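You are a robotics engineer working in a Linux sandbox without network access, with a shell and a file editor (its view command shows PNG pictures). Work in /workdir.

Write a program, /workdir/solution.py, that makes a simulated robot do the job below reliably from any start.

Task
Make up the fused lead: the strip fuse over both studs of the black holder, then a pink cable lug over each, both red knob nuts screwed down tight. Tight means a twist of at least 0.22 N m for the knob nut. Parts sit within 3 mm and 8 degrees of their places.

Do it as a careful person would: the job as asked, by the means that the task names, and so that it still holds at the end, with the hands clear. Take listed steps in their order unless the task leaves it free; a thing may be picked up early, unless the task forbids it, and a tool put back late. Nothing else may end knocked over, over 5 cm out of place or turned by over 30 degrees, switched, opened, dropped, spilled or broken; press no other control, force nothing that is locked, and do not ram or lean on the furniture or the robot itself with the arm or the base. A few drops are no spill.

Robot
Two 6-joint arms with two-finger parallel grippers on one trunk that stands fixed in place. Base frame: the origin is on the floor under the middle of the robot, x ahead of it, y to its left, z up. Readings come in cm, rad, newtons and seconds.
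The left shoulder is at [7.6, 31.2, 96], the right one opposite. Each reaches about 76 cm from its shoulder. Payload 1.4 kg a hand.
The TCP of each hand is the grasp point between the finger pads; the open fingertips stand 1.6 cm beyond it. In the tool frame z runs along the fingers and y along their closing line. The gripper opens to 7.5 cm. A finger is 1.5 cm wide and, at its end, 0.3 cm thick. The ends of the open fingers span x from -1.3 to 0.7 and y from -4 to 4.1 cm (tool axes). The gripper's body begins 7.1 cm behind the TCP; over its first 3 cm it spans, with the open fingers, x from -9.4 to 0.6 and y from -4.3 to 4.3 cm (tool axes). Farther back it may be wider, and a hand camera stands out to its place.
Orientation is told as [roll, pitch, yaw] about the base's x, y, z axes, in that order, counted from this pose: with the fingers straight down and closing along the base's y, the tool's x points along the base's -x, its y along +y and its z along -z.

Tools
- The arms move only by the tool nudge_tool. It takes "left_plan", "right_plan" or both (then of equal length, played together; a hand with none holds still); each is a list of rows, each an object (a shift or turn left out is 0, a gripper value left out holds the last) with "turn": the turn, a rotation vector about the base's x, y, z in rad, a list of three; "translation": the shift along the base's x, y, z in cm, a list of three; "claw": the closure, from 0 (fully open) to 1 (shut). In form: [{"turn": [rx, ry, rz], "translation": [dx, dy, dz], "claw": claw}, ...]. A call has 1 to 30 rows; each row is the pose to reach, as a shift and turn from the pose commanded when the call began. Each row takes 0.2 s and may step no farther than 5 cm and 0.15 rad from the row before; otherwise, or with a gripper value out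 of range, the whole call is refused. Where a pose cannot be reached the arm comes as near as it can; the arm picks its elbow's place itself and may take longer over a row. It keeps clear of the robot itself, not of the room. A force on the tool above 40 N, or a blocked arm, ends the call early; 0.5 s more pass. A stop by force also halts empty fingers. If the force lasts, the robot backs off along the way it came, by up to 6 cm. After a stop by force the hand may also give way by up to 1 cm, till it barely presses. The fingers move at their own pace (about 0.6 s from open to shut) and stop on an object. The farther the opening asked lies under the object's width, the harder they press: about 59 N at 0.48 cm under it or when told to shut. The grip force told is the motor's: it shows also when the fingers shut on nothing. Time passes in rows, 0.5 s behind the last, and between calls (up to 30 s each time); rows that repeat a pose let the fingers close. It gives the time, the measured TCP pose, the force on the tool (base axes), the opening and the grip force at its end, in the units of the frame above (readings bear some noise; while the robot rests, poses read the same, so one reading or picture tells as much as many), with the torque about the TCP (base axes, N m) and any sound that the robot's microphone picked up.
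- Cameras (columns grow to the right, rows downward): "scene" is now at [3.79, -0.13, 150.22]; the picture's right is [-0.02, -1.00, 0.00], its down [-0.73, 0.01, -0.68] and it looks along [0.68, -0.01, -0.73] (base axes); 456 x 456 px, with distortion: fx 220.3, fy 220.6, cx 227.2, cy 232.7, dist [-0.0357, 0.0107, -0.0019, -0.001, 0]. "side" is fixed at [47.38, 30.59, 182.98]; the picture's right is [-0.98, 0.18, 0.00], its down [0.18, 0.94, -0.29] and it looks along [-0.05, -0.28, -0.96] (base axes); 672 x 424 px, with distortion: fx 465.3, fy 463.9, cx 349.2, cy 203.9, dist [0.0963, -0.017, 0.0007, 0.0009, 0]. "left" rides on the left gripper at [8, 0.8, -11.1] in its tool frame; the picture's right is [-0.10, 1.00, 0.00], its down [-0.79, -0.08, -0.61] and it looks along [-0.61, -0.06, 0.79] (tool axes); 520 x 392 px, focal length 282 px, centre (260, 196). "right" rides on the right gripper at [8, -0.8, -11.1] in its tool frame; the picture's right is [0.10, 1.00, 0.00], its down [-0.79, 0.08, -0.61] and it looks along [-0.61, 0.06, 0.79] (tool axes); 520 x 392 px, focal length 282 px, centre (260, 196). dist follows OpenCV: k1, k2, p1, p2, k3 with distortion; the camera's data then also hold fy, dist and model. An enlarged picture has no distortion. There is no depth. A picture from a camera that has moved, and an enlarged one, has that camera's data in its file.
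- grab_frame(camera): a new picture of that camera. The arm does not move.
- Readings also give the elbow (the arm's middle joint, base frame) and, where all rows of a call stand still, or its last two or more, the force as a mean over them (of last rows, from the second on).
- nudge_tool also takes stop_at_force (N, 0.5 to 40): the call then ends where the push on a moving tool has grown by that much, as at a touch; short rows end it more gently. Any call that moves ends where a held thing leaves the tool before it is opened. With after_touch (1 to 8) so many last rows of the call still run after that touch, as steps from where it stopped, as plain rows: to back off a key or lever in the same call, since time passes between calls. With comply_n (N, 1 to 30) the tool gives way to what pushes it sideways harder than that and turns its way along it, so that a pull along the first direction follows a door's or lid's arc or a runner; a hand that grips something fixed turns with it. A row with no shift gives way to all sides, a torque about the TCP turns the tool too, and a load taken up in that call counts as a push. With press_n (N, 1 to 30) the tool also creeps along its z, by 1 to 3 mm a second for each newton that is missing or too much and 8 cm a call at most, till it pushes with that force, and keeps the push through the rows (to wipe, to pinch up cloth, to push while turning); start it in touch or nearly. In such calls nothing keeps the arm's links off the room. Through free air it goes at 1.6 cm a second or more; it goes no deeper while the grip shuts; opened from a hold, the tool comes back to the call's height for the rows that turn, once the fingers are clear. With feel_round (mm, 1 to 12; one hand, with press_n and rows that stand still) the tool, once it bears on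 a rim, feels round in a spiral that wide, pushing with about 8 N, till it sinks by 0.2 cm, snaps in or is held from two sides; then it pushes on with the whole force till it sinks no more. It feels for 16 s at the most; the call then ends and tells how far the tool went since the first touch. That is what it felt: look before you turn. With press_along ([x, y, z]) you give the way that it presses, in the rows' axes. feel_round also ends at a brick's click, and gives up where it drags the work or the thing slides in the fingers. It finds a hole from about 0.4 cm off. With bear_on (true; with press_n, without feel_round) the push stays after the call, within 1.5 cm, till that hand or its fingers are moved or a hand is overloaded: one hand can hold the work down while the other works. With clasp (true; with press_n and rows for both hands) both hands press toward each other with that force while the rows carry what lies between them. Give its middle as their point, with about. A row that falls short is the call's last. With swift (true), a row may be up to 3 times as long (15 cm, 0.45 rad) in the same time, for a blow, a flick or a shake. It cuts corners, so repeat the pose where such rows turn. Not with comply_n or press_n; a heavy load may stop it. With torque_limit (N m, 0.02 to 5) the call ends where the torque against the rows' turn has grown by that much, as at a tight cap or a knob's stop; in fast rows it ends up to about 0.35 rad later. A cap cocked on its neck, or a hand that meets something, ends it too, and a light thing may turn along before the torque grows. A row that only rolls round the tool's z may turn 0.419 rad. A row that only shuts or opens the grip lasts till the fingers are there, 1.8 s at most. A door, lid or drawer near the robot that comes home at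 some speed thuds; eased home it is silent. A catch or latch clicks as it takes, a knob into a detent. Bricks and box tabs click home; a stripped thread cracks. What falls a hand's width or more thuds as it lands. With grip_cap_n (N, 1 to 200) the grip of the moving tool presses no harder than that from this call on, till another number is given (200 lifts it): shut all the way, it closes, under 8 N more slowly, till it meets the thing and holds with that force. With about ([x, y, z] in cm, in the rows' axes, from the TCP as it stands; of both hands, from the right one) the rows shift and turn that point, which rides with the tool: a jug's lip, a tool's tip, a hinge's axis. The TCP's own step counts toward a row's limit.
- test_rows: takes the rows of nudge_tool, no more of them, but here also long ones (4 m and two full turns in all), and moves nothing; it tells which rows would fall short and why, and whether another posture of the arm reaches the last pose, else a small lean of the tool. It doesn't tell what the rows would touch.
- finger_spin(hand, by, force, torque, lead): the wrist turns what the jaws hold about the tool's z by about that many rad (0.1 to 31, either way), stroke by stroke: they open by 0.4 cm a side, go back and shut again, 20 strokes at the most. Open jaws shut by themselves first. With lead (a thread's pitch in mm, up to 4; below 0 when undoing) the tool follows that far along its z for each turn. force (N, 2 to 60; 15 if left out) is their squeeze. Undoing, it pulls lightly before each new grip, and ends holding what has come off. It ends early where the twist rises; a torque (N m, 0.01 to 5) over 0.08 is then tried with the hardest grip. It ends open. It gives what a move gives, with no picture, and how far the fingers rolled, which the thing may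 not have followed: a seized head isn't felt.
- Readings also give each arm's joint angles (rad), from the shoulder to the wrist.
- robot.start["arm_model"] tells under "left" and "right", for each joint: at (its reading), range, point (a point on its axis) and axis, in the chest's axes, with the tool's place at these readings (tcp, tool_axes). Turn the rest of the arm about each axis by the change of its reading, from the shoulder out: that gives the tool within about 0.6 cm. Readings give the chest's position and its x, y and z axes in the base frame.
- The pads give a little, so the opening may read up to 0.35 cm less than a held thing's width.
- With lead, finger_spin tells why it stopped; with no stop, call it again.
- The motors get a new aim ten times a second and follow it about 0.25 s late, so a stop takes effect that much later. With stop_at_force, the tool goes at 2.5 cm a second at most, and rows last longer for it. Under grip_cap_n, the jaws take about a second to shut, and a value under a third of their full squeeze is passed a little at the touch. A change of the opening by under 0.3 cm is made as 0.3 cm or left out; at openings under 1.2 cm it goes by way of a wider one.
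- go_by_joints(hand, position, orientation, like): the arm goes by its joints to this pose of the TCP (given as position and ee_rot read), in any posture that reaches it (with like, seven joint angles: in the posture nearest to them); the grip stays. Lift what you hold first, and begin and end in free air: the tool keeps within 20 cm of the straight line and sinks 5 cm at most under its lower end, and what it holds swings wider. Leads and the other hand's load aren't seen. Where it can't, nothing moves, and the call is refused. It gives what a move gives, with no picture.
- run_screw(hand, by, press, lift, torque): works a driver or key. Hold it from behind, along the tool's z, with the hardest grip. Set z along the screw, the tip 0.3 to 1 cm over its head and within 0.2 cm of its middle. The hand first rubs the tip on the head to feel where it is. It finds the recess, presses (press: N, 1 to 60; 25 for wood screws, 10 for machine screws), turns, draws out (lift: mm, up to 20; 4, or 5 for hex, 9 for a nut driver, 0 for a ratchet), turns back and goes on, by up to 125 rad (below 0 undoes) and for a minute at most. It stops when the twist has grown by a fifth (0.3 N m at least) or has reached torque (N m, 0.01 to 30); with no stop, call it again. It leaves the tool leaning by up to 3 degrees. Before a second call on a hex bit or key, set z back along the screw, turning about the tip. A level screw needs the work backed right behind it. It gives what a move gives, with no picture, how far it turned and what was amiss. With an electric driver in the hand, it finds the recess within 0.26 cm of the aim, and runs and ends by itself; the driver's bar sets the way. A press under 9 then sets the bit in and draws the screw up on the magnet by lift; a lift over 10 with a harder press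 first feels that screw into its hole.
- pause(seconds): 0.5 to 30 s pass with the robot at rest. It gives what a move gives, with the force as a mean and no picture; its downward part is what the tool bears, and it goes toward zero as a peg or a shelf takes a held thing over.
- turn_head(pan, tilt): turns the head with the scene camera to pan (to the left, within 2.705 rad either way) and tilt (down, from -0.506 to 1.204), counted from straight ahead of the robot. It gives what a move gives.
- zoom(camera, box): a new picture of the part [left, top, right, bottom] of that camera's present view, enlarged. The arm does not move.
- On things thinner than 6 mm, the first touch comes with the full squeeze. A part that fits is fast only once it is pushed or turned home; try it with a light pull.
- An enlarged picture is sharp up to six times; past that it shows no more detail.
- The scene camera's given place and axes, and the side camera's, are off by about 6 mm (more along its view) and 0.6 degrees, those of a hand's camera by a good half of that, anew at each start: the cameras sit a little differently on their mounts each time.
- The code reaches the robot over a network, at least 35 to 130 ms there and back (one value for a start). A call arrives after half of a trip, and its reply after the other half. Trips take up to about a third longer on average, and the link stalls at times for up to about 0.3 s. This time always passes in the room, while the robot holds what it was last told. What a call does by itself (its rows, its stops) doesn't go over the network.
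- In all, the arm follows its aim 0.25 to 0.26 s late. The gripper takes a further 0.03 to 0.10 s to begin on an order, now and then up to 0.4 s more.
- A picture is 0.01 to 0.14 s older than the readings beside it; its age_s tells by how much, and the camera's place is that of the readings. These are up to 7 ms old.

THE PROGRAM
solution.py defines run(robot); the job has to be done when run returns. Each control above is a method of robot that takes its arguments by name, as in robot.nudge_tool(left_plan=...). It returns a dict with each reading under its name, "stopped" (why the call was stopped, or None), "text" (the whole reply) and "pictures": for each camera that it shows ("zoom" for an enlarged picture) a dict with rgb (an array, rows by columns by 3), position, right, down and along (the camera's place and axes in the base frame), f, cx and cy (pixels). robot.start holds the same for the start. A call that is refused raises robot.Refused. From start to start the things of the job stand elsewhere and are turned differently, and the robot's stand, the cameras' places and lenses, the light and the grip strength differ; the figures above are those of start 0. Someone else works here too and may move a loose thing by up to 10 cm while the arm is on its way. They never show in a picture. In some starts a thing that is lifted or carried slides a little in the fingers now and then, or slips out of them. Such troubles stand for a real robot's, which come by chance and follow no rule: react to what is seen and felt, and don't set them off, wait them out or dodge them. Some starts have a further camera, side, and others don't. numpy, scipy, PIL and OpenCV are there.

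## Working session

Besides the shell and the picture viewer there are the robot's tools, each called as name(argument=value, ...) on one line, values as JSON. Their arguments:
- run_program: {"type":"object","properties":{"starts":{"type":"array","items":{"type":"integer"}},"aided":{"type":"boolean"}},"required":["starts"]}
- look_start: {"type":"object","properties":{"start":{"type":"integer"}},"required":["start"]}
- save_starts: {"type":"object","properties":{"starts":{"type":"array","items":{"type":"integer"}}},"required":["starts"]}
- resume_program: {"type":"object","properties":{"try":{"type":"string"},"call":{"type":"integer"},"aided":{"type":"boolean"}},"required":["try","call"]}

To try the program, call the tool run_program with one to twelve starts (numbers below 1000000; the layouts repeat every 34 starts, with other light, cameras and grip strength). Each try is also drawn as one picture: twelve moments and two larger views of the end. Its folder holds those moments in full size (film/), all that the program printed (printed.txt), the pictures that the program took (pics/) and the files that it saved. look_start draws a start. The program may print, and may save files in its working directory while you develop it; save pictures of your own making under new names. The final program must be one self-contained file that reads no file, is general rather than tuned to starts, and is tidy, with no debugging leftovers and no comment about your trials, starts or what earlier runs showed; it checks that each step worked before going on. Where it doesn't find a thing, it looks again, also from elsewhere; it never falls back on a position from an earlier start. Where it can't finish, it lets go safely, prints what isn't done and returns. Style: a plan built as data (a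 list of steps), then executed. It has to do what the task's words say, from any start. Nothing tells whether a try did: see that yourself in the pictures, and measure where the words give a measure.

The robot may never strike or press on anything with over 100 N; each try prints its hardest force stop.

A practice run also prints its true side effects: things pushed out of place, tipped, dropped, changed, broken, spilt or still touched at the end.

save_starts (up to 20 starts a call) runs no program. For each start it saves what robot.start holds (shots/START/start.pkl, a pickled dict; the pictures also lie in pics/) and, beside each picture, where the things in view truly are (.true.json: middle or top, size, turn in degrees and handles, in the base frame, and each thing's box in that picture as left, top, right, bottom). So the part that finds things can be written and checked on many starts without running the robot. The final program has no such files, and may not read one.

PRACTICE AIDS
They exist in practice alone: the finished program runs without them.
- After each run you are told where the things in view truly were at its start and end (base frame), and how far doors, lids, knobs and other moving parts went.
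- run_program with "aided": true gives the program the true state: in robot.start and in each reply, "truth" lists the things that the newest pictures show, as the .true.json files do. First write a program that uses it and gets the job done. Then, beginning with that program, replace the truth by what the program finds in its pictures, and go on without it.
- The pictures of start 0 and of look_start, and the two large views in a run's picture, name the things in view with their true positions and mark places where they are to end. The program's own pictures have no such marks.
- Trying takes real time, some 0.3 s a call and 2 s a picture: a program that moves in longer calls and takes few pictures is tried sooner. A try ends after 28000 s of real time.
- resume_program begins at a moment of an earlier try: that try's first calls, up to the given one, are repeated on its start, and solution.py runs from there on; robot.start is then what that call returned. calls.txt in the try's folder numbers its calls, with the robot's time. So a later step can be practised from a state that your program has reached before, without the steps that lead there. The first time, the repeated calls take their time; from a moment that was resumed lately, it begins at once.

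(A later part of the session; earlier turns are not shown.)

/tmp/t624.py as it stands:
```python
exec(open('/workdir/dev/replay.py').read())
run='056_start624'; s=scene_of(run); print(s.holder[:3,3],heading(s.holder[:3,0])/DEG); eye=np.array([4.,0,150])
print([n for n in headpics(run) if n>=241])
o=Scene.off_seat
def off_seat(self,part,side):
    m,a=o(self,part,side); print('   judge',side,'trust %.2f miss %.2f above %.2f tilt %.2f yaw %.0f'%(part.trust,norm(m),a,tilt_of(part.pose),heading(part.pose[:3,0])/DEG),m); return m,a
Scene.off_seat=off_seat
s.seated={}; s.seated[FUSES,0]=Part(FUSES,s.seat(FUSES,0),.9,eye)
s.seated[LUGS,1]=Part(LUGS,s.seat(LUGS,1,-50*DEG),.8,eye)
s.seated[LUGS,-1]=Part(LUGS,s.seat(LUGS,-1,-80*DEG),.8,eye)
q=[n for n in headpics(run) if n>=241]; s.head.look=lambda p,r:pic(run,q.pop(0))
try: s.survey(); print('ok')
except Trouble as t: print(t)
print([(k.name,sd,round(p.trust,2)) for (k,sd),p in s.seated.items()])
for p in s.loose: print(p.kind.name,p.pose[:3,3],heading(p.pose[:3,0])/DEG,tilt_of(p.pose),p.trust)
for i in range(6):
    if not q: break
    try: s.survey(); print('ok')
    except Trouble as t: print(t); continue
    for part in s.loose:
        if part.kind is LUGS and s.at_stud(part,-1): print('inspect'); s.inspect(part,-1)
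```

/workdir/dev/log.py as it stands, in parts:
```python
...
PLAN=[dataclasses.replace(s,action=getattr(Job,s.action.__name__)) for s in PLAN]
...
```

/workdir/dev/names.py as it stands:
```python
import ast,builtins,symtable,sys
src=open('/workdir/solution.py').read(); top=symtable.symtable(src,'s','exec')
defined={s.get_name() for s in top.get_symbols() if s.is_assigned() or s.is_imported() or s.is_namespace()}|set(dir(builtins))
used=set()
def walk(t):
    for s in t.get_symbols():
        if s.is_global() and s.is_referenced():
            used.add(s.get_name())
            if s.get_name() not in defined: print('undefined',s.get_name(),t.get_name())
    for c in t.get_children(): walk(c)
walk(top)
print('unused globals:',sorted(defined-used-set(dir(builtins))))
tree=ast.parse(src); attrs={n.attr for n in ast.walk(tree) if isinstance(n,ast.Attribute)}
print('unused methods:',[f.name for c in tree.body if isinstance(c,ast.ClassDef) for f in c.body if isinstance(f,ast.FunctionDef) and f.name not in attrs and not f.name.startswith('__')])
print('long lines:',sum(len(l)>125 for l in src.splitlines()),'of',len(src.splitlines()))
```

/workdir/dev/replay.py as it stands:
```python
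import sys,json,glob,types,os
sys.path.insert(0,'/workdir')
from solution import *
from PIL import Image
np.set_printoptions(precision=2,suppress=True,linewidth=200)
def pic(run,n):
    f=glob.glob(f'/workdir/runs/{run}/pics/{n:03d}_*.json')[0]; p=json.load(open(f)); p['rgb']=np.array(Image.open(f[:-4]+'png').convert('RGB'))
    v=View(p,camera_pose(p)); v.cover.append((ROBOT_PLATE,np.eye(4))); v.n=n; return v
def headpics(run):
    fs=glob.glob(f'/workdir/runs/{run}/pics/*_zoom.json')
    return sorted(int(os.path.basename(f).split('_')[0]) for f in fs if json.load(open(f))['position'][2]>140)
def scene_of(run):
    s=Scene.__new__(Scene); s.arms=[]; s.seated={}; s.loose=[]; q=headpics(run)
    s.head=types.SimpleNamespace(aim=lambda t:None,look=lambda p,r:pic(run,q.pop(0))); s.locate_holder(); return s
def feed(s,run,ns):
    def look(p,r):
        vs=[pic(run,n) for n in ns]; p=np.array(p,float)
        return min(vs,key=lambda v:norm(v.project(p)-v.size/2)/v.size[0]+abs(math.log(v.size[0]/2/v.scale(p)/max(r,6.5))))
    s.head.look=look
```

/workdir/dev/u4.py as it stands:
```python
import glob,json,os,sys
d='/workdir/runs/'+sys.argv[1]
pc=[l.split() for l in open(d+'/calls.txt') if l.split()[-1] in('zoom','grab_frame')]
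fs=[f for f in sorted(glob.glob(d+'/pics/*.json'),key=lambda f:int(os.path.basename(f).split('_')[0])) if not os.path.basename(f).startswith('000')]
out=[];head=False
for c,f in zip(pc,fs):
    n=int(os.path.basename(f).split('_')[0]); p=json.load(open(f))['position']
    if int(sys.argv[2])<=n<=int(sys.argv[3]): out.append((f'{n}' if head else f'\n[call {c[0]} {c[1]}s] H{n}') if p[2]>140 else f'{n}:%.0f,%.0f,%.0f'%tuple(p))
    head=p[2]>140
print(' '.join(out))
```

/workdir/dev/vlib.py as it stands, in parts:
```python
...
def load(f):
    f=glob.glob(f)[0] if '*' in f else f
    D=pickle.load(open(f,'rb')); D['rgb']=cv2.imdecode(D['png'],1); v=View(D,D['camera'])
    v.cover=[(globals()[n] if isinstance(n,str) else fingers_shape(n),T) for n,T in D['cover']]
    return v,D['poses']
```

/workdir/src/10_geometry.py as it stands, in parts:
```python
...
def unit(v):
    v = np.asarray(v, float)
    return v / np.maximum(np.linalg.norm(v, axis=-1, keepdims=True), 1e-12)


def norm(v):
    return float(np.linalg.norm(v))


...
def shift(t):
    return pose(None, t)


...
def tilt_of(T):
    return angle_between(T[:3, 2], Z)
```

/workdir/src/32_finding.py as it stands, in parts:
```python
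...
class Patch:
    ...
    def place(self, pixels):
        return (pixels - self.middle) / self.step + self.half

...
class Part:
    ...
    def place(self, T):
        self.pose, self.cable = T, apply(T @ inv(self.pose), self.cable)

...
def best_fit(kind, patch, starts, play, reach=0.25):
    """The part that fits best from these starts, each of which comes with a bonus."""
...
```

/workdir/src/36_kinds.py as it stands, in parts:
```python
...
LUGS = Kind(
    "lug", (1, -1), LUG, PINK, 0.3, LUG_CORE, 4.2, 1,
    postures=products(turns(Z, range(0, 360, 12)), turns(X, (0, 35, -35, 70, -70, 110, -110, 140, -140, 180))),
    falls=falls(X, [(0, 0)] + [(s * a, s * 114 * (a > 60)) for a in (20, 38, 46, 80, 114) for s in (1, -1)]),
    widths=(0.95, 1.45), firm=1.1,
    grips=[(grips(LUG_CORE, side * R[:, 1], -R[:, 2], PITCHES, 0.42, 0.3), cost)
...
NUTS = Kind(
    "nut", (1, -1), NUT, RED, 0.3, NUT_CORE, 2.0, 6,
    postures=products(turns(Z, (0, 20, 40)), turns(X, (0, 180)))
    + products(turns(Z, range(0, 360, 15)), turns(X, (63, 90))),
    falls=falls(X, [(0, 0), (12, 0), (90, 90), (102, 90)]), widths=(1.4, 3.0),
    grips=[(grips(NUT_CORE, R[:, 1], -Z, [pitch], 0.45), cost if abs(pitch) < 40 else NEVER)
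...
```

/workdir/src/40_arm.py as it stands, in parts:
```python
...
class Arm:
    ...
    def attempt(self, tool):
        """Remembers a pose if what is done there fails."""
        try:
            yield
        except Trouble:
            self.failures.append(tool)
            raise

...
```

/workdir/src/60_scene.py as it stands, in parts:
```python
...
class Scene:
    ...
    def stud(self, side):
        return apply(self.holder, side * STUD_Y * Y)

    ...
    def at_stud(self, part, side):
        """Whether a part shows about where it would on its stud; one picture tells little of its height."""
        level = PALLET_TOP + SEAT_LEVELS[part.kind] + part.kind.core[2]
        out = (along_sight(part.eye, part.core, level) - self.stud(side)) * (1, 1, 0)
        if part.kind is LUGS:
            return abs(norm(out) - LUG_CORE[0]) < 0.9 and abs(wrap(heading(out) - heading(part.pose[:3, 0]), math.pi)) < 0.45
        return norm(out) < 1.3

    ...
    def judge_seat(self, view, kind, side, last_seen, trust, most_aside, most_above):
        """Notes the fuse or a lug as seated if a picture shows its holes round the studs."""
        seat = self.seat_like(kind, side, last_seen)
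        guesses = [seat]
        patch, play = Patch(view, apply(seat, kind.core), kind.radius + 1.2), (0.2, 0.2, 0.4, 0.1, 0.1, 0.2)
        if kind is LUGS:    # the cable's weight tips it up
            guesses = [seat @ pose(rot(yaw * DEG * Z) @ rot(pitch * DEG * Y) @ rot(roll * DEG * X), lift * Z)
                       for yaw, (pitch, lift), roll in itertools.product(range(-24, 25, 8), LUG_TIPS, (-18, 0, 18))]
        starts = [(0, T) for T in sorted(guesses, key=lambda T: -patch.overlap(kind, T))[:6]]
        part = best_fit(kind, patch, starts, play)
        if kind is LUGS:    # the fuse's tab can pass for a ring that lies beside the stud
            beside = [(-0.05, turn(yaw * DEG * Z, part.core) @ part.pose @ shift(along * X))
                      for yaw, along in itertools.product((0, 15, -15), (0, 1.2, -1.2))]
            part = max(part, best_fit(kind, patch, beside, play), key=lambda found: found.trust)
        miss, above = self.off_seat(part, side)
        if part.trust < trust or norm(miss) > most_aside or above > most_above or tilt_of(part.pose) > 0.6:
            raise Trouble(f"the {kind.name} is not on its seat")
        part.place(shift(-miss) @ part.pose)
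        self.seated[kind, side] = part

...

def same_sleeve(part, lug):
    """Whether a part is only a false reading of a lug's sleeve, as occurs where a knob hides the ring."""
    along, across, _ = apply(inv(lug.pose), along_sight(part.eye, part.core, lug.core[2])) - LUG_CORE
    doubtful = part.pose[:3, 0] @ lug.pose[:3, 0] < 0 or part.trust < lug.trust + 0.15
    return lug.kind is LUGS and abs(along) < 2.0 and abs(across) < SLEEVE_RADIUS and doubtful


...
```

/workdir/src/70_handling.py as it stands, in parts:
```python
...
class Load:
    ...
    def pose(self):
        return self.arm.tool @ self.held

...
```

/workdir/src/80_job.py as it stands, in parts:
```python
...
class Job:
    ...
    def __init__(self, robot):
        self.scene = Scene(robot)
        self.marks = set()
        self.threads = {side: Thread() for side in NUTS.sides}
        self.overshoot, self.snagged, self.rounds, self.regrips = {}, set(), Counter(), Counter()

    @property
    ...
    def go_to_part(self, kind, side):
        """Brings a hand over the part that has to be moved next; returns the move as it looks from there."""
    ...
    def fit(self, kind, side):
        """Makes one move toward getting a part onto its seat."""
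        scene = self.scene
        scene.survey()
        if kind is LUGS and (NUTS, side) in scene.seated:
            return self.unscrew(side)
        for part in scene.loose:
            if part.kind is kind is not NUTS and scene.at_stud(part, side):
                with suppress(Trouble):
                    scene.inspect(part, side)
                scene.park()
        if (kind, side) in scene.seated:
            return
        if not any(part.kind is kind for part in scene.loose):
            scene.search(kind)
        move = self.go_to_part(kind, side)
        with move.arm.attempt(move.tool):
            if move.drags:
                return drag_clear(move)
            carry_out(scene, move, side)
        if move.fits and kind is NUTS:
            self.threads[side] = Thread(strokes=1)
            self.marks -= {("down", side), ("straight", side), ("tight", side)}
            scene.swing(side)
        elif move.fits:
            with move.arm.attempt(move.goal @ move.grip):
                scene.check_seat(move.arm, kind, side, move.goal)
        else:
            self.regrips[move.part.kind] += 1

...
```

```bash
cd /workdir && cat > /tmp/s.py <<'E'
exec(open('/workdir/dev/replay.py').read())
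import pickle
R=pickle.load(open('/tmp/seats.pkl','rb')); rows=[]
for run,n,side,tr,T,eye,seat in R:
    d=T[:3,3]-seat[:3,3]; u=unit(T[:3,3]-eye); t=np.clip(-(d[:2]@u[:2])/(u[:2]@u[:2]),-1,1); e=d+t*u
    rows.append((run[:3]+'/'+run[9:],n,side,tr,norm(d[:2]),d[2],norm(e[:2]),e[2],tilt_of(T)))
A=np.array([r[3:] for r in rows]); ok=A[:,0]>.68
print(ok.sum()); print(np.percentile(A[ok],[0,1,5,50,95,99,100],axis=0))
for r in rows:
    if r[3]>.6 and (r[3]<.74 or r[4]>.2 or r[5]>1.3 or r[6]>.12 or r[7]>1.25 or r[7]<-.1 or r[8]>.52): print(r[:3],np.array(r[3:]))
E
python3 /tmp/s.py; python3 dev/u4.py 043_start409 425 460
```

```text
465
[[0.69 0.01 0.14 0.   0.12 0.05]
 [0.73 0.01 0.16 0.   0.19 0.08]
 [0.8  0.02 0.21 0.   0.25 0.18]
 [0.84 0.07 0.4  0.03 0.42 0.28]
 [0.89 0.23 0.8  0.21 0.74 0.46]
 [0.91 0.6  1.58 0.58 1.2  0.55]
 [0.92 1.   1.6  0.97 1.21 0.62]]
('043/409', 444, -1) [0.79 0.34 1.28 0.33 1.14 0.49]
('043/409', 477, -1) [0.8  0.35 1.28 0.34 1.14 0.5 ]
('043/409', 508, -1) [0.82 0.36 1.11 0.36 1.18 0.58]
('043/409', 555, -1) [0.83 0.38 1.27 0.36 1.07 0.62]
('043/409', 583, -1) [0.82 0.38 1.26 0.36 1.06 0.62]
('043/409', 612, -1) [0.82 0.36 1.04 0.36 1.05 0.61]
('043/409', 659, -1) [0.69 0.99 0.32 0.95 0.76 0.55]
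('043/409', 701, -1) [0.7  1.   0.31 0.97 0.7  0.54]
('043/409', 743, -1) [0.69 1.   0.35 0.97 0.74 0.54]
('043/409', 784, -1) [0.69 1.   0.31 0.97 0.72 0.54]
('043/409', 826, -1) [0.69 1.   0.32 0.96 0.74 0.54]
('043/422', 225, -1) [0.87 0.15 0.48 0.15 0.49 0.25]
('043/422', 263, -1) [0.86 0.15 0.35 0.13 0.48 0.23]
('047/445', 202, -1) [0.86 0.18 0.52 0.15 0.39 0.29]
('047/445', 266, -1) [0.85 0.14 0.38 0.14 0.42 0.19]
('047/445', 299, -1) [0.85 0.18 0.54 0.15 0.41 0.29]
('047/455', 235, -1) [0.83 0.16 0.63 0.14 0.52 0.27]
('047/455', 294, -1) [0.82 0.13 0.56 0.13 0.54 0.33]
('047/458', 231, -1) [0.82 0.24 0.34 0.23 0.28 0.33]
('047/458', 291, -1) [0.83 0.24 0.35 0.24 0.3  0.34]
('048/496', 327, -1) [0.91 0.12 0.36 0.12 0.38 0.21]
('048/503', 257, -1) [0.82 0.23 0.61 0.23 0.6  0.32]
('048/503', 326, -1) [0.82 0.24 0.59 0.24 0.58 0.32]
('048/503', 363, -1) [0.82 0.24 0.59 0.24 0.58 0.32]
('048/508', 192, -1) [0.86 0.26 0.68 0.26 0.68 0.2 ]
('048/508', 227, -1) [0.85 0.26 0.68 0.26 0.69 0.31]
('048/508', 243, -1) [0.85 0.25 0.68 0.25 0.69 0.31]
('048/508', 275, -1) [0.85 0.25 0.68 0.25 0.7  0.31]
('048/508', 309, -1) [0.85 0.25 0.68 0.25 0.7  0.31]
('048/508', 350, -1) [0.85 0.24 0.78 0.23 0.68 0.21]
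('048/508', 384, -1) [0.85 0.22 0.66 0.22 0.65 0.2 ]
('052/519', 208, -1) [0.87 0.15 0.16 0.15 0.18 0.16]
('052/519', 262, -1) [0.86 0.15 0.15 0.15 0.18 0.15]
('052/520', 161, -1) [0.86 0.23 0.75 0.21 0.56 0.24]
('052/520', 212, -1) [0.86 0.21 0.61 0.2  0.53 0.22]
('052/520', 247, -1) [0.86 0.23 0.39 0.21 0.54 0.22]
('052/520', 278, -1) [0.86 0.22 0.61 0.21 0.54 0.22]
('052/531', 253, -1) [0.8  0.2  0.65 0.19 0.58 0.23]
('052/531', 287, -1) [0.8  0.21 0.65 0.2  0.58 0.23]
('052/531', 337, -1) [0.81 0.22 0.65 0.21 0.57 0.23]
('052/531', 372, -1) [0.8  0.22 0.65 0.21 0.57 0.23]
('052/543', 298, -1) [0.86 0.15 0.49 0.15 0.44 0.3 ]
('053/543', 246, -1) [0.86 0.18 0.51 0.18 0.51 0.24]
('053/543', 295, -1) [0.86 0.2  0.75 0.16 0.55 0.24]
('056/614', 232, -1) [0.81 0.17 0.4  0.16 0.45 0.2 ]
('056/614', 289, -1) [0.81 0.15 0.42 0.15 0.45 0.22]
('056/614', 322, -1) [0.81 0.15 0.42 0.15 0.44 0.22]
('056/614', 354, -1) [0.81 0.14 0.41 0.14 0.43 0.22]
('056/622', 368, -1) [0.76 0.15 0.27 0.12 0.43 0.35]
('056/624', 244, -1) [0.87 0.22 1.58 0.08 1.21 0.54]
('056/624', 263, -1) [0.87 0.23 1.59 0.07 1.21 0.54]
('056/624', 281, -1) [0.87 0.22 1.58 0.08 1.2  0.54]
('056/624', 300, -1) [0.87 0.23 1.59 0.08 1.21 0.54]
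('056/624', 318, -1) [0.87 0.23 1.59 0.08 1.21 0.54]
('056/624', 337, -1) [0.87 0.23 1.6  0.08 1.21 0.54]
430:48,-6,95 432:48,-6,93 438:47,-5,98 
[call 397 636.7s] H441 442 443 444 445 446 447 448 450:41,17,96 457:42,17,92
```

```bash
cd /workdir && python3 - <<'E'
p='src/60_scene.py'; s=open(p).read()
s=s.replace("""            part = max(part, best_fit(kind, patch, beside, play), key=lambda found: found.trust)
        miss, above = self.off_seat(part, side)
""","""            part = max(part, best_fit(kind, patch, beside, play), key=lambda found: found.trust)
            part.place(ranged_toward(part, self.stud(side)))
        miss, above = self.off_seat(part, side)
""")
s=s.replace('''def same_sleeve(part, lug):''','''def ranged_toward(part, stud):
    """A picture tells a distance only to a hundredth; within that, the part's pose that is nearest to a stud."""
    sight, way = part.pose[:3, 3] - part.eye, stud - part.pose[:3, 3]
    return shift(np.clip(way[:2] @ sight[:2] / (sight[:2] @ sight[:2] + 25), -0.01, 0.01) * sight) @ part.pose


def same_sleeve(part, lug):''')
open(p,'w').write(s)
p='src/80_job.py'; s=open(p).read()
s=s.replace("""        self.overshoot, self.snagged, self.rounds, self.regrips = {}, set(), Counter(), Counter()
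""","""        self.overshoot, self.snagged = {}, set()
        self.rounds, self.regrips, self.inspections = Counter(), Counter(), Counter()
""")
s=s.replace('''        """Makes one move toward getting a part onto its seat."""
''','''        """Makes one move toward getting a part onto its seat; one whose seat stays in doubt is put on afresh."""
''')
s=s.replace("""            if part.kind is kind is not NUTS and scene.at_stud(part, side):
""","""            if part.kind is kind is not NUTS and scene.at_stud(part, side) and self.inspections[kind, side] < 2:
                self.inspections[kind, side] += 1
""")
s=s.replace("""        move = self.go_to_part(kind, side)
        with move.arm.attempt(move.tool):
""","""        self.inspections[kind, side] = 0
        move = self.go_to_part(kind, side)
        with move.arm.attempt(move.tool):
""")
open(p,'w').write(s)
E
diff -r src bak/src_056; cat dev/r2.py; cat dev/r3.py; cat mk.sh; sed -n 203,209p runs/056_start624/calls.txt; ./mk.sh; python3 /tmp/t624.py | sed -n 3,8p
```

```text
diff -r src/60_scene.py bak/src_056/60_scene.py
244d243
<             part.place(ranged_toward(part, self.stud(side)))
266,271d264
< 
< 
< def ranged_toward(part, stud):
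<     """A picture tells a distance only to a hundredth; within that, the part's pose that is nearest to a stud."""
<     sight, way = part.pose[:3, 3] - part.eye, stud - part.pose[:3, 3]
<     return shift(np.clip(way[:2] @ sight[:2] / (sight[:2] @ sight[:2] + 25), -0.01, 0.01) * sight) @ part.pose
diff -r src/80_job.py bak/src_056/80_job.py
18,19c18
<         self.overshoot, self.snagged = {}, set()
<         self.rounds, self.regrips, self.inspections = Counter(), Counter(), Counter()
---
>         self.overshoot, self.snagged, self.rounds, self.regrips = {}, set(), Counter(), Counter()
101c100
<         """Makes one move toward getting a part onto its seat; one whose seat stays in doubt is put on afresh."""
---
>         """Makes one move toward getting a part onto its seat."""
107,108c106
<             if part.kind is kind is not NUTS and scene.at_stud(part, side) and self.inspections[kind, side] < 2:
<                 self.inspections[kind, side] += 1
---
>             if part.kind is kind is not NUTS and scene.at_stud(part, side):
116d113
<         self.inspections[kind, side] = 0
def _prep(job):
    Job.prepare(job); s=job.scene; eye=np.array([4.,0,150])
    s.seated[FUSES,0]=Part(FUSES,s.seat(FUSES,0),.9,eye)
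    for side in (1,-1): s.seated[LUGS,side]=Part(LUGS,s.seat(LUGS,side,-52*DEG),.8,eye)
    job.threads[1]=Thread(strokes=1)
PLAN[0]=dataclasses.replace(PLAN[0],action=_prep); PLAN=PLAN[:6]
_run2=run
class _Rb:
    def __init__(s,r):
        s._r=r; s.start=dict(r.pause(seconds=0.5)); s.start['truth']=[]
        s.start['pictures']={h:r.grab_frame(camera=h)['pictures'][h] for h in('left','right')}
    def __getattr__(s,k): return getattr(s._r,k)
def run(robot): _run2(_Rb(robot))
def _prep(job):
    Job.prepare(job); s=job.scene; eye=np.array([4.,0,150]); DBG['scene']=s
    s.seated[FUSES,0]=Part(FUSES,s.seat(FUSES,0),.9,eye)
    for side in (1,-1): s.seated[LUGS,side]=Part(LUGS,s.seat(LUGS,side,50*DEG),.8,eye)
    job.threads[1]=Thread(strokes=35,free_twists=[0.1]*20); job.threads[-1]=Thread(strokes=1)
    s.survey(); job.marks.add(("down",1))
    for side in (1,-1): log('cable',apply(inv(s.seated[LUGS,side].pose),s.seated[LUGS,side].cable)[:,:2].T)
PLAN[0]=dataclasses.replace(PLAN[0],action=_prep); PLAN=PLAN[:8]; PATIENCE=4
_run2=run
class _Rb:
    def __init__(s,r):
        s._r=r; s.start=dict(r.pause(seconds=0.5)); s.start['truth']=[]
        s.start['pictures']={h:r.grab_frame(camera=h)['pictures'][h] for h in('left','right')}
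    def __getattr__(s,k): return getattr(s._r,k)
def run(robot): _run2(_Rb(robot))
#!/bin/sh
# usage: mk.sh [dev files...]  -> solution.py
cd /workdir; cat src/[0-8]*.py "$@" > solution.py
203 334.8 s zoom
204 341.9 s nudge_tool
205 343.9 s nudge_tool
206 344.0 s zoom
207 344.0 s zoom
208 344.1 s zoom
209 344.4 s zoom
   judge 1 trust 0.84 miss 0.01 above 0.49 tilt 0.32 yaw 44 [0.   0.01 0.  ]
   judge -1 trust 0.87 miss 0.08 above 1.22 tilt 0.54 yaw -170 [-0.03 -0.07  0.  ]
ok
[('fuse', 0, 0.9), ('lug', 1, np.float64(0.84)), ('lug', -1, np.float64(0.87))]
nut [40.93 13.29 79.68] 32.144121291622376 0.02960500215501358 0.9234524933351678
nut [30.05 -8.92 79.78] 48.64758722151675 0.02448485015593591 0.9111152864943988
```

```bash
cd /workdir && sed -e 's/s.seat(LUGS,side,-52\*DEG)/s.seat(LUGS,side,(-48 if side>0 else -80)*DEG)/' -e '/job.threads\[1\]/d' -e 's/; PLAN=PLAN\[:6\]//' dev/r2.py > dev/r7.py && ./mk.sh dev/log.py dev/r7.py
```

```text
(no output)
```

resume_program(try="056_start624", call=205, aided=true)

```text
start 624: the program ran to its end; ended at 1463 s after 486 calls; force stops 0; side effects: none; picture: runs/057_start624/film.png
truly, at the start (base frame, cm): strip fuse middle [39.5, -27.0, 80.9], turned -90.0 degrees; crimped ring lug middle [25.7, 0.4, 80.7], turned -11.0 degrees; crimped ring lug middle [33.3, -30.0, 80.0], turned -39.0 degrees; knob nut middle [41.3, 14.0, 80.6], turned 93.0 degrees; knob nut middle [30.4, -8.1, 80.6], turned -71.0 degrees; short power cable middle [36.3, 1.3, 80.5]; fused lead pallet middle [32.0, -8.0, 79.1], turned -90.0 degrees; strip fuse holder middle [37.5, -8.0, 81.3], turned -90.0 degrees; short power cable middle [41.9, -36.9, 79.9]; direction switch middle [56.1, 14.1, 82.6], slid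 to 0.0 (shut 0.0, open 0.9); electric screwdriver middle [56.5, 13.8, 80.2], turned -83.0 degrees; torque ring middle [55.0, 23.8, 80.2], turned to -0.0 degrees (shut -60.0, open 60.0); screwdriver trigger middle [58.1, 18.7, 80.2], turned to -0.0 degrees (shut 0.0, open 6.0); screwdriver cord middle [63.6, -26.8, 78.5]; screwdriver bit middle [54.5, 27.9, 80.2], turned to -0.0 degrees (shut 0.0, open 360.0)
truly, at the end (base frame, cm): strip fuse middle [37.6, -7.9, 82.2], turned -90.0 degrees; crimped ring lug middle [37.5, -12.7, 82.5], turned -87.0 degrees; crimped ring lug middle [37.6, -3.2, 82.5], turned 89.0 degrees; knob nut middle [37.5, -11.0, 83.4], turned 74.0 degrees; knob nut middle [37.5, -4.9, 83.4], turned 153.0 degrees
truly, parts that move: direction switch slides from 0 (shut) to 9 (open) mm: 0 at the start, 0 to 0 on the way, 0 at the end; torque ring turns from -60 (shut) to 60 (open) degrees: -0 at the start, -0 to -0 on the way, -0 at the end; screwdriver trigger turns from 0 (shut) to 6 (open) degrees: -0 at the start, -0 to -0 on the way, -0 at the end; screwdriver bit turns from 0 (shut) to 360 (open) degrees: -0 at the start, -0 to -0 on the way, 0 at the end; air screwdriver bit turns from 0 (shut) to 360 (open) degrees: -0 at the start, -0 to -0 on the way, -0 at the end
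The fused lead is made up.
[calls 483 time 1460 real 1955]
```

```bash
cd /workdir && python3 - <<'E'
s=open('dev/r7.py').read()
s=s.replace("PLAN[0]=dataclasses.replace(PLAN[0],action=_prep)","    del s.seated[LUGS,-1]; job.inspections[LUGS,-1]=2\nPLAN[0]=dataclasses.replace(PLAN[0],action=_prep); PLAN=PLAN[:4]+PLAN[-1:]")
open('dev/r8.py','w').write(s)
E
./mk.sh dev/log.py dev/r8.py; ls runs/057_start624; grep -ih twist runs/057_start624/*.txt | tail -4 | cut -c1-200
```

```text
calls.txt
ckpt_106.pkl
ckpt_20.pkl
ckpt_217.pkl
ckpt_243.pkl
ckpt_263.pkl
ckpt_265.pkl
ckpt_377.pkl
ckpt_405.pkl
ckpt_420.pkl
ckpt_433.pkl
ckpt_435.pkl
ckpt_456.pkl
ckpt_66.pkl
d001_holder.jpg
d001_holder.pkl
d002_holder.jpg
d002_holder.pkl
d003_nut.jpg
d003_nut.pkl
d004_lug.jpg
d004_lug.pkl
d005_lug.jpg
d005_lug.pkl
d006_nut.jpg
d006_nut.pkl
d007_lug.jpg
d007_lug.pkl
d008_lug.jpg
d008_lug.pkl
d009_lug.jpg
d009_lug.pkl
d010_lug.jpg
d010_lug.pkl
d011_nut.jpg
d011_nut.pkl
d012_nut.jpg
d012_nut.pkl
d013_nut.jpg
d013_nut.pkl
d014_nut.jpg
d014_nut.pkl
d015_nut.jpg
d015_nut.pkl
d016_holder.jpg
d016_holder.pkl
d017_nut.jpg
d017_nut.pkl
d018_holder.jpg
d018_holder.pkl
d019_nut.jpg
d019_nut.pkl
d020_holder.jpg
d020_holder.pkl
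d021_nut.jpg
d021_nut.pkl
d022_holder.jpg
d022_holder.pkl
d023_nut.jpg
d023_nut.pkl
d024_nut.jpg
d024_nut.pkl
d025_lug.jpg
d025_lug.pkl
d026_nut.jpg
d026_nut.pkl
d027_lug.jpg
d027_lug.pkl
d028_nut.jpg
d028_nut.pkl
d029_lug.jpg
d029_lug.pkl
d030_lug.jpg
d030_lug.pkl
d031_lug.jpg
d031_lug.pkl
d032_lug.jpg
d032_lug.pkl
d033_lug.jpg
d033_lug.pkl
d034_lug.jpg
d034_lug.pkl
d035_nut.jpg
d035_nut.pkl
d036_nut.jpg
d036_nut.pkl
d037_nut.jpg
d037_nut.pkl
d038_nut.jpg
d038_nut.pkl
d039_holder.jpg
d039_holder.pkl
d040_nut.jpg
d040_nut.pkl
d041_holder.jpg
d041_holder.pkl
d042_nut.jpg
d042_nut.pkl
d043_holder.jpg
d043_holder.pkl
d044_nut.jpg
d044_nut.pkl
d045_nut.jpg
d045_nut.pkl
d046_lug.jpg
d046_lug.pkl
d047_nut.jpg
d047_nut.pkl
d048_lug.jpg
d048_lug.pkl
d049_nut.jpg
d049_nut.pkl
d050_lug.jpg
d050_lug.pkl
d051_lug.jpg
d051_lug.pkl
d052_lug.jpg
d052_lug.pkl
d053_lug.jpg
d053_lug.pkl
d054_lug.jpg
d054_lug.pkl
d055_holder.jpg
d055_holder.pkl
d056_nut.jpg
d056_nut.pkl
d057_nut.jpg
d057_nut.pkl
d058_lug.jpg
d058_lug.pkl
d059_holder.jpg
d059_holder.pkl
d060_nut.jpg
d060_nut.pkl
d061_lug.jpg
d061_lug.pkl
d062_holder.jpg
d062_holder.pkl
d063_holder.jpg
d063_holder.pkl
d064_nut.jpg
d064_nut.pkl
d065_lug.jpg
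d065_lug.pkl
d066_nut.jpg
d066_nut.pkl
d067_lug.jpg
d067_lug.pkl
d068_nut.jpg
d068_nut.pkl
d069_lug.jpg
d069_lug.pkl
d070_lug.jpg
d070_lug.pkl
d071_lug.jpg
d071_lug.pkl
d072_holder.jpg
d072_holder.pkl
d073_nut.jpg
d073_nut.pkl
d074_nut.jpg
d074_nut.pkl
d075_lug.jpg
d075_lug.pkl
d076_holder.jpg
d076_holder.pkl
d077_nut.jpg
d077_nut.pkl
d078_lug.jpg
d078_lug.pkl
d079_holder.jpg
d079_holder.pkl
d080_holder.jpg
d080_holder.pkl
d081_nut.jpg
d081_nut.pkl
d082_lug.jpg
d082_lug.pkl
d083_holder.jpg
d083_holder.pkl
d084_holder.jpg
d084_holder.pkl
d085_nut.jpg
d085_nut.pkl
d086_lug.jpg
d086_lug.pkl
d087_nut.jpg
d087_nut.pkl
d088_lug.jpg
d088_lug.pkl
d089_holder.jpg
d089_holder.pkl
d090_nut.jpg
d090_nut.pkl
d091_nut.jpg
d091_nut.pkl
d092_lug.jpg
d092_lug.pkl
d093_nut.jpg
d093_nut.pkl
d094_lug.jpg
d094_lug.pkl
d095_holder.jpg
d095_holder.pkl
d096_nut.jpg
d096_nut.pkl
d097_nut.jpg
d097_nut.pkl
d098_lug.jpg
d098_lug.pkl
d099_nut.jpg
d099_nut.pkl
d100_lug.jpg
d100_lug.pkl
d101_nut.jpg
d101_nut.pkl
d102_lug.jpg
d102_lug.pkl
d103_lug.jpg
d103_lug.pkl
d104_lug.jpg
d104_lug.pkl
film
film.png
log.txt
pics
printed.txt
solution.py
```

resume_program(try="056_start624", call=205, aided=true)

```text
start 624: the program ran to its end; ended at 475 s after 82 calls; force stops 0; side effects: none; picture: runs/058_start624/film.png
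truly, at the start (base frame, cm): strip fuse middle [39.5, -27.0, 80.9], turned -90.0 degrees; crimped ring lug middle [25.7, 0.4, 80.7], turned -11.0 degrees; crimped ring lug middle [33.3, -30.0, 80.0], turned -39.0 degrees; knob nut middle [41.3, 14.0, 80.6], turned 93.0 degrees; knob nut middle [30.4, -8.1, 80.6], turned -71.0 degrees; short power cable middle [36.3, 1.3, 80.5]; fused lead pallet middle [32.0, -8.0, 79.1], turned -90.0 degrees; strip fuse holder middle [37.5, -8.0, 81.3], turned -90.0 degrees; short power cable middle [41.9, -36.9, 79.9]; direction switch middle [56.1, 14.1, 82.6], slid to 0.0 (shut 0.0, open 0.9); electric screwdriver middle [56.5, 13.8, 80.2], turned -83.0 degrees; torque ring middle [55.0, 23.8, 80.2], turned to -0.0 degrees (shut -60.0, open 60.0); screwdriver trigger middle [58.1, 18.7, 80.2], turned to -0.0 degrees (shut 0.0, open 6.0); screwdriver cord middle [63.6, -26.8, 78.5]; screwdriver bit middle [54.5, 27.9, 80.2], turned to -0.0 degrees (shut 0.0, open 360.0)
truly, at the end (base frame, cm): strip fuse middle [37.6, -8.0, 82.2], turned -89.0 degrees; crimped ring lug middle [36.0, -12.0, 82.6], turned -150.0 degrees; crimped ring lug middle [39.0, -3.9, 82.4], turned 41.0 degrees; knob nut middle [41.3, 14.0, 80.6], turned 93.0 degrees; knob nut middle [30.4, -8.1, 80.6], turned -71.0 degrees
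truly, parts that move: direction switch slides from 0 (shut) to 9 (open) mm: 0 at the start, 0 to 0 on the way, 0 at the end; torque ring turns from -60 (shut) to 60 (open) degrees: -0 at the start, -0 to -0 on the way, -0 at the end; screwdriver trigger turns from 0 (shut) to 6 (open) degrees: -0 at the start, -0 to -0 on the way, -0 at the end; screwdriver bit turns from 0 (shut) to 360 (open) degrees: -0 at the start, -0 to -0 on the way, -0 at the end; air screwdriver bit turns from 0 (shut) to 360 (open) degrees: -0 at the start, -0 to -0 on the way, -0 at the end
The fused lead is made up.
[calls 79 time 470 real 147]
```

```bash
cd /workdir && ./mk.sh && python3 dev/names.py && cp solution.py bak/solution_clean_059.py && rm -rf bak/src_059 && cp -r src bak/src_059 && grep -nE "truth|open\(|pickle|DBG|log\(" solution.py; awk 'length>125' solution.py | wc -l; grep -i "twist\|tight" runs/057_start624/log.txt | tail -4 | cut -c1-200
```

```text
unused globals: ['BUSH_CORE', 'run']
unused methods: []
long lines: 0 of 2195
1861:    def move_open(self, angle):
1870:        self.move_open(0.0)
1889:            self.move_open(-STROKE)
0
 435   1381 tighten [1]
 451   1410   stroke -> TIGHT gap2.69 tw 0.25 0.43 0.63 n37.75 drift[0. 0. 0.]
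 456   1421 tighten [-1]
 472   1450   stroke -> TIGHT gap2.77 tw 0.14 0.27 0.48 n37.25 drift[0. 0. 0.]
```

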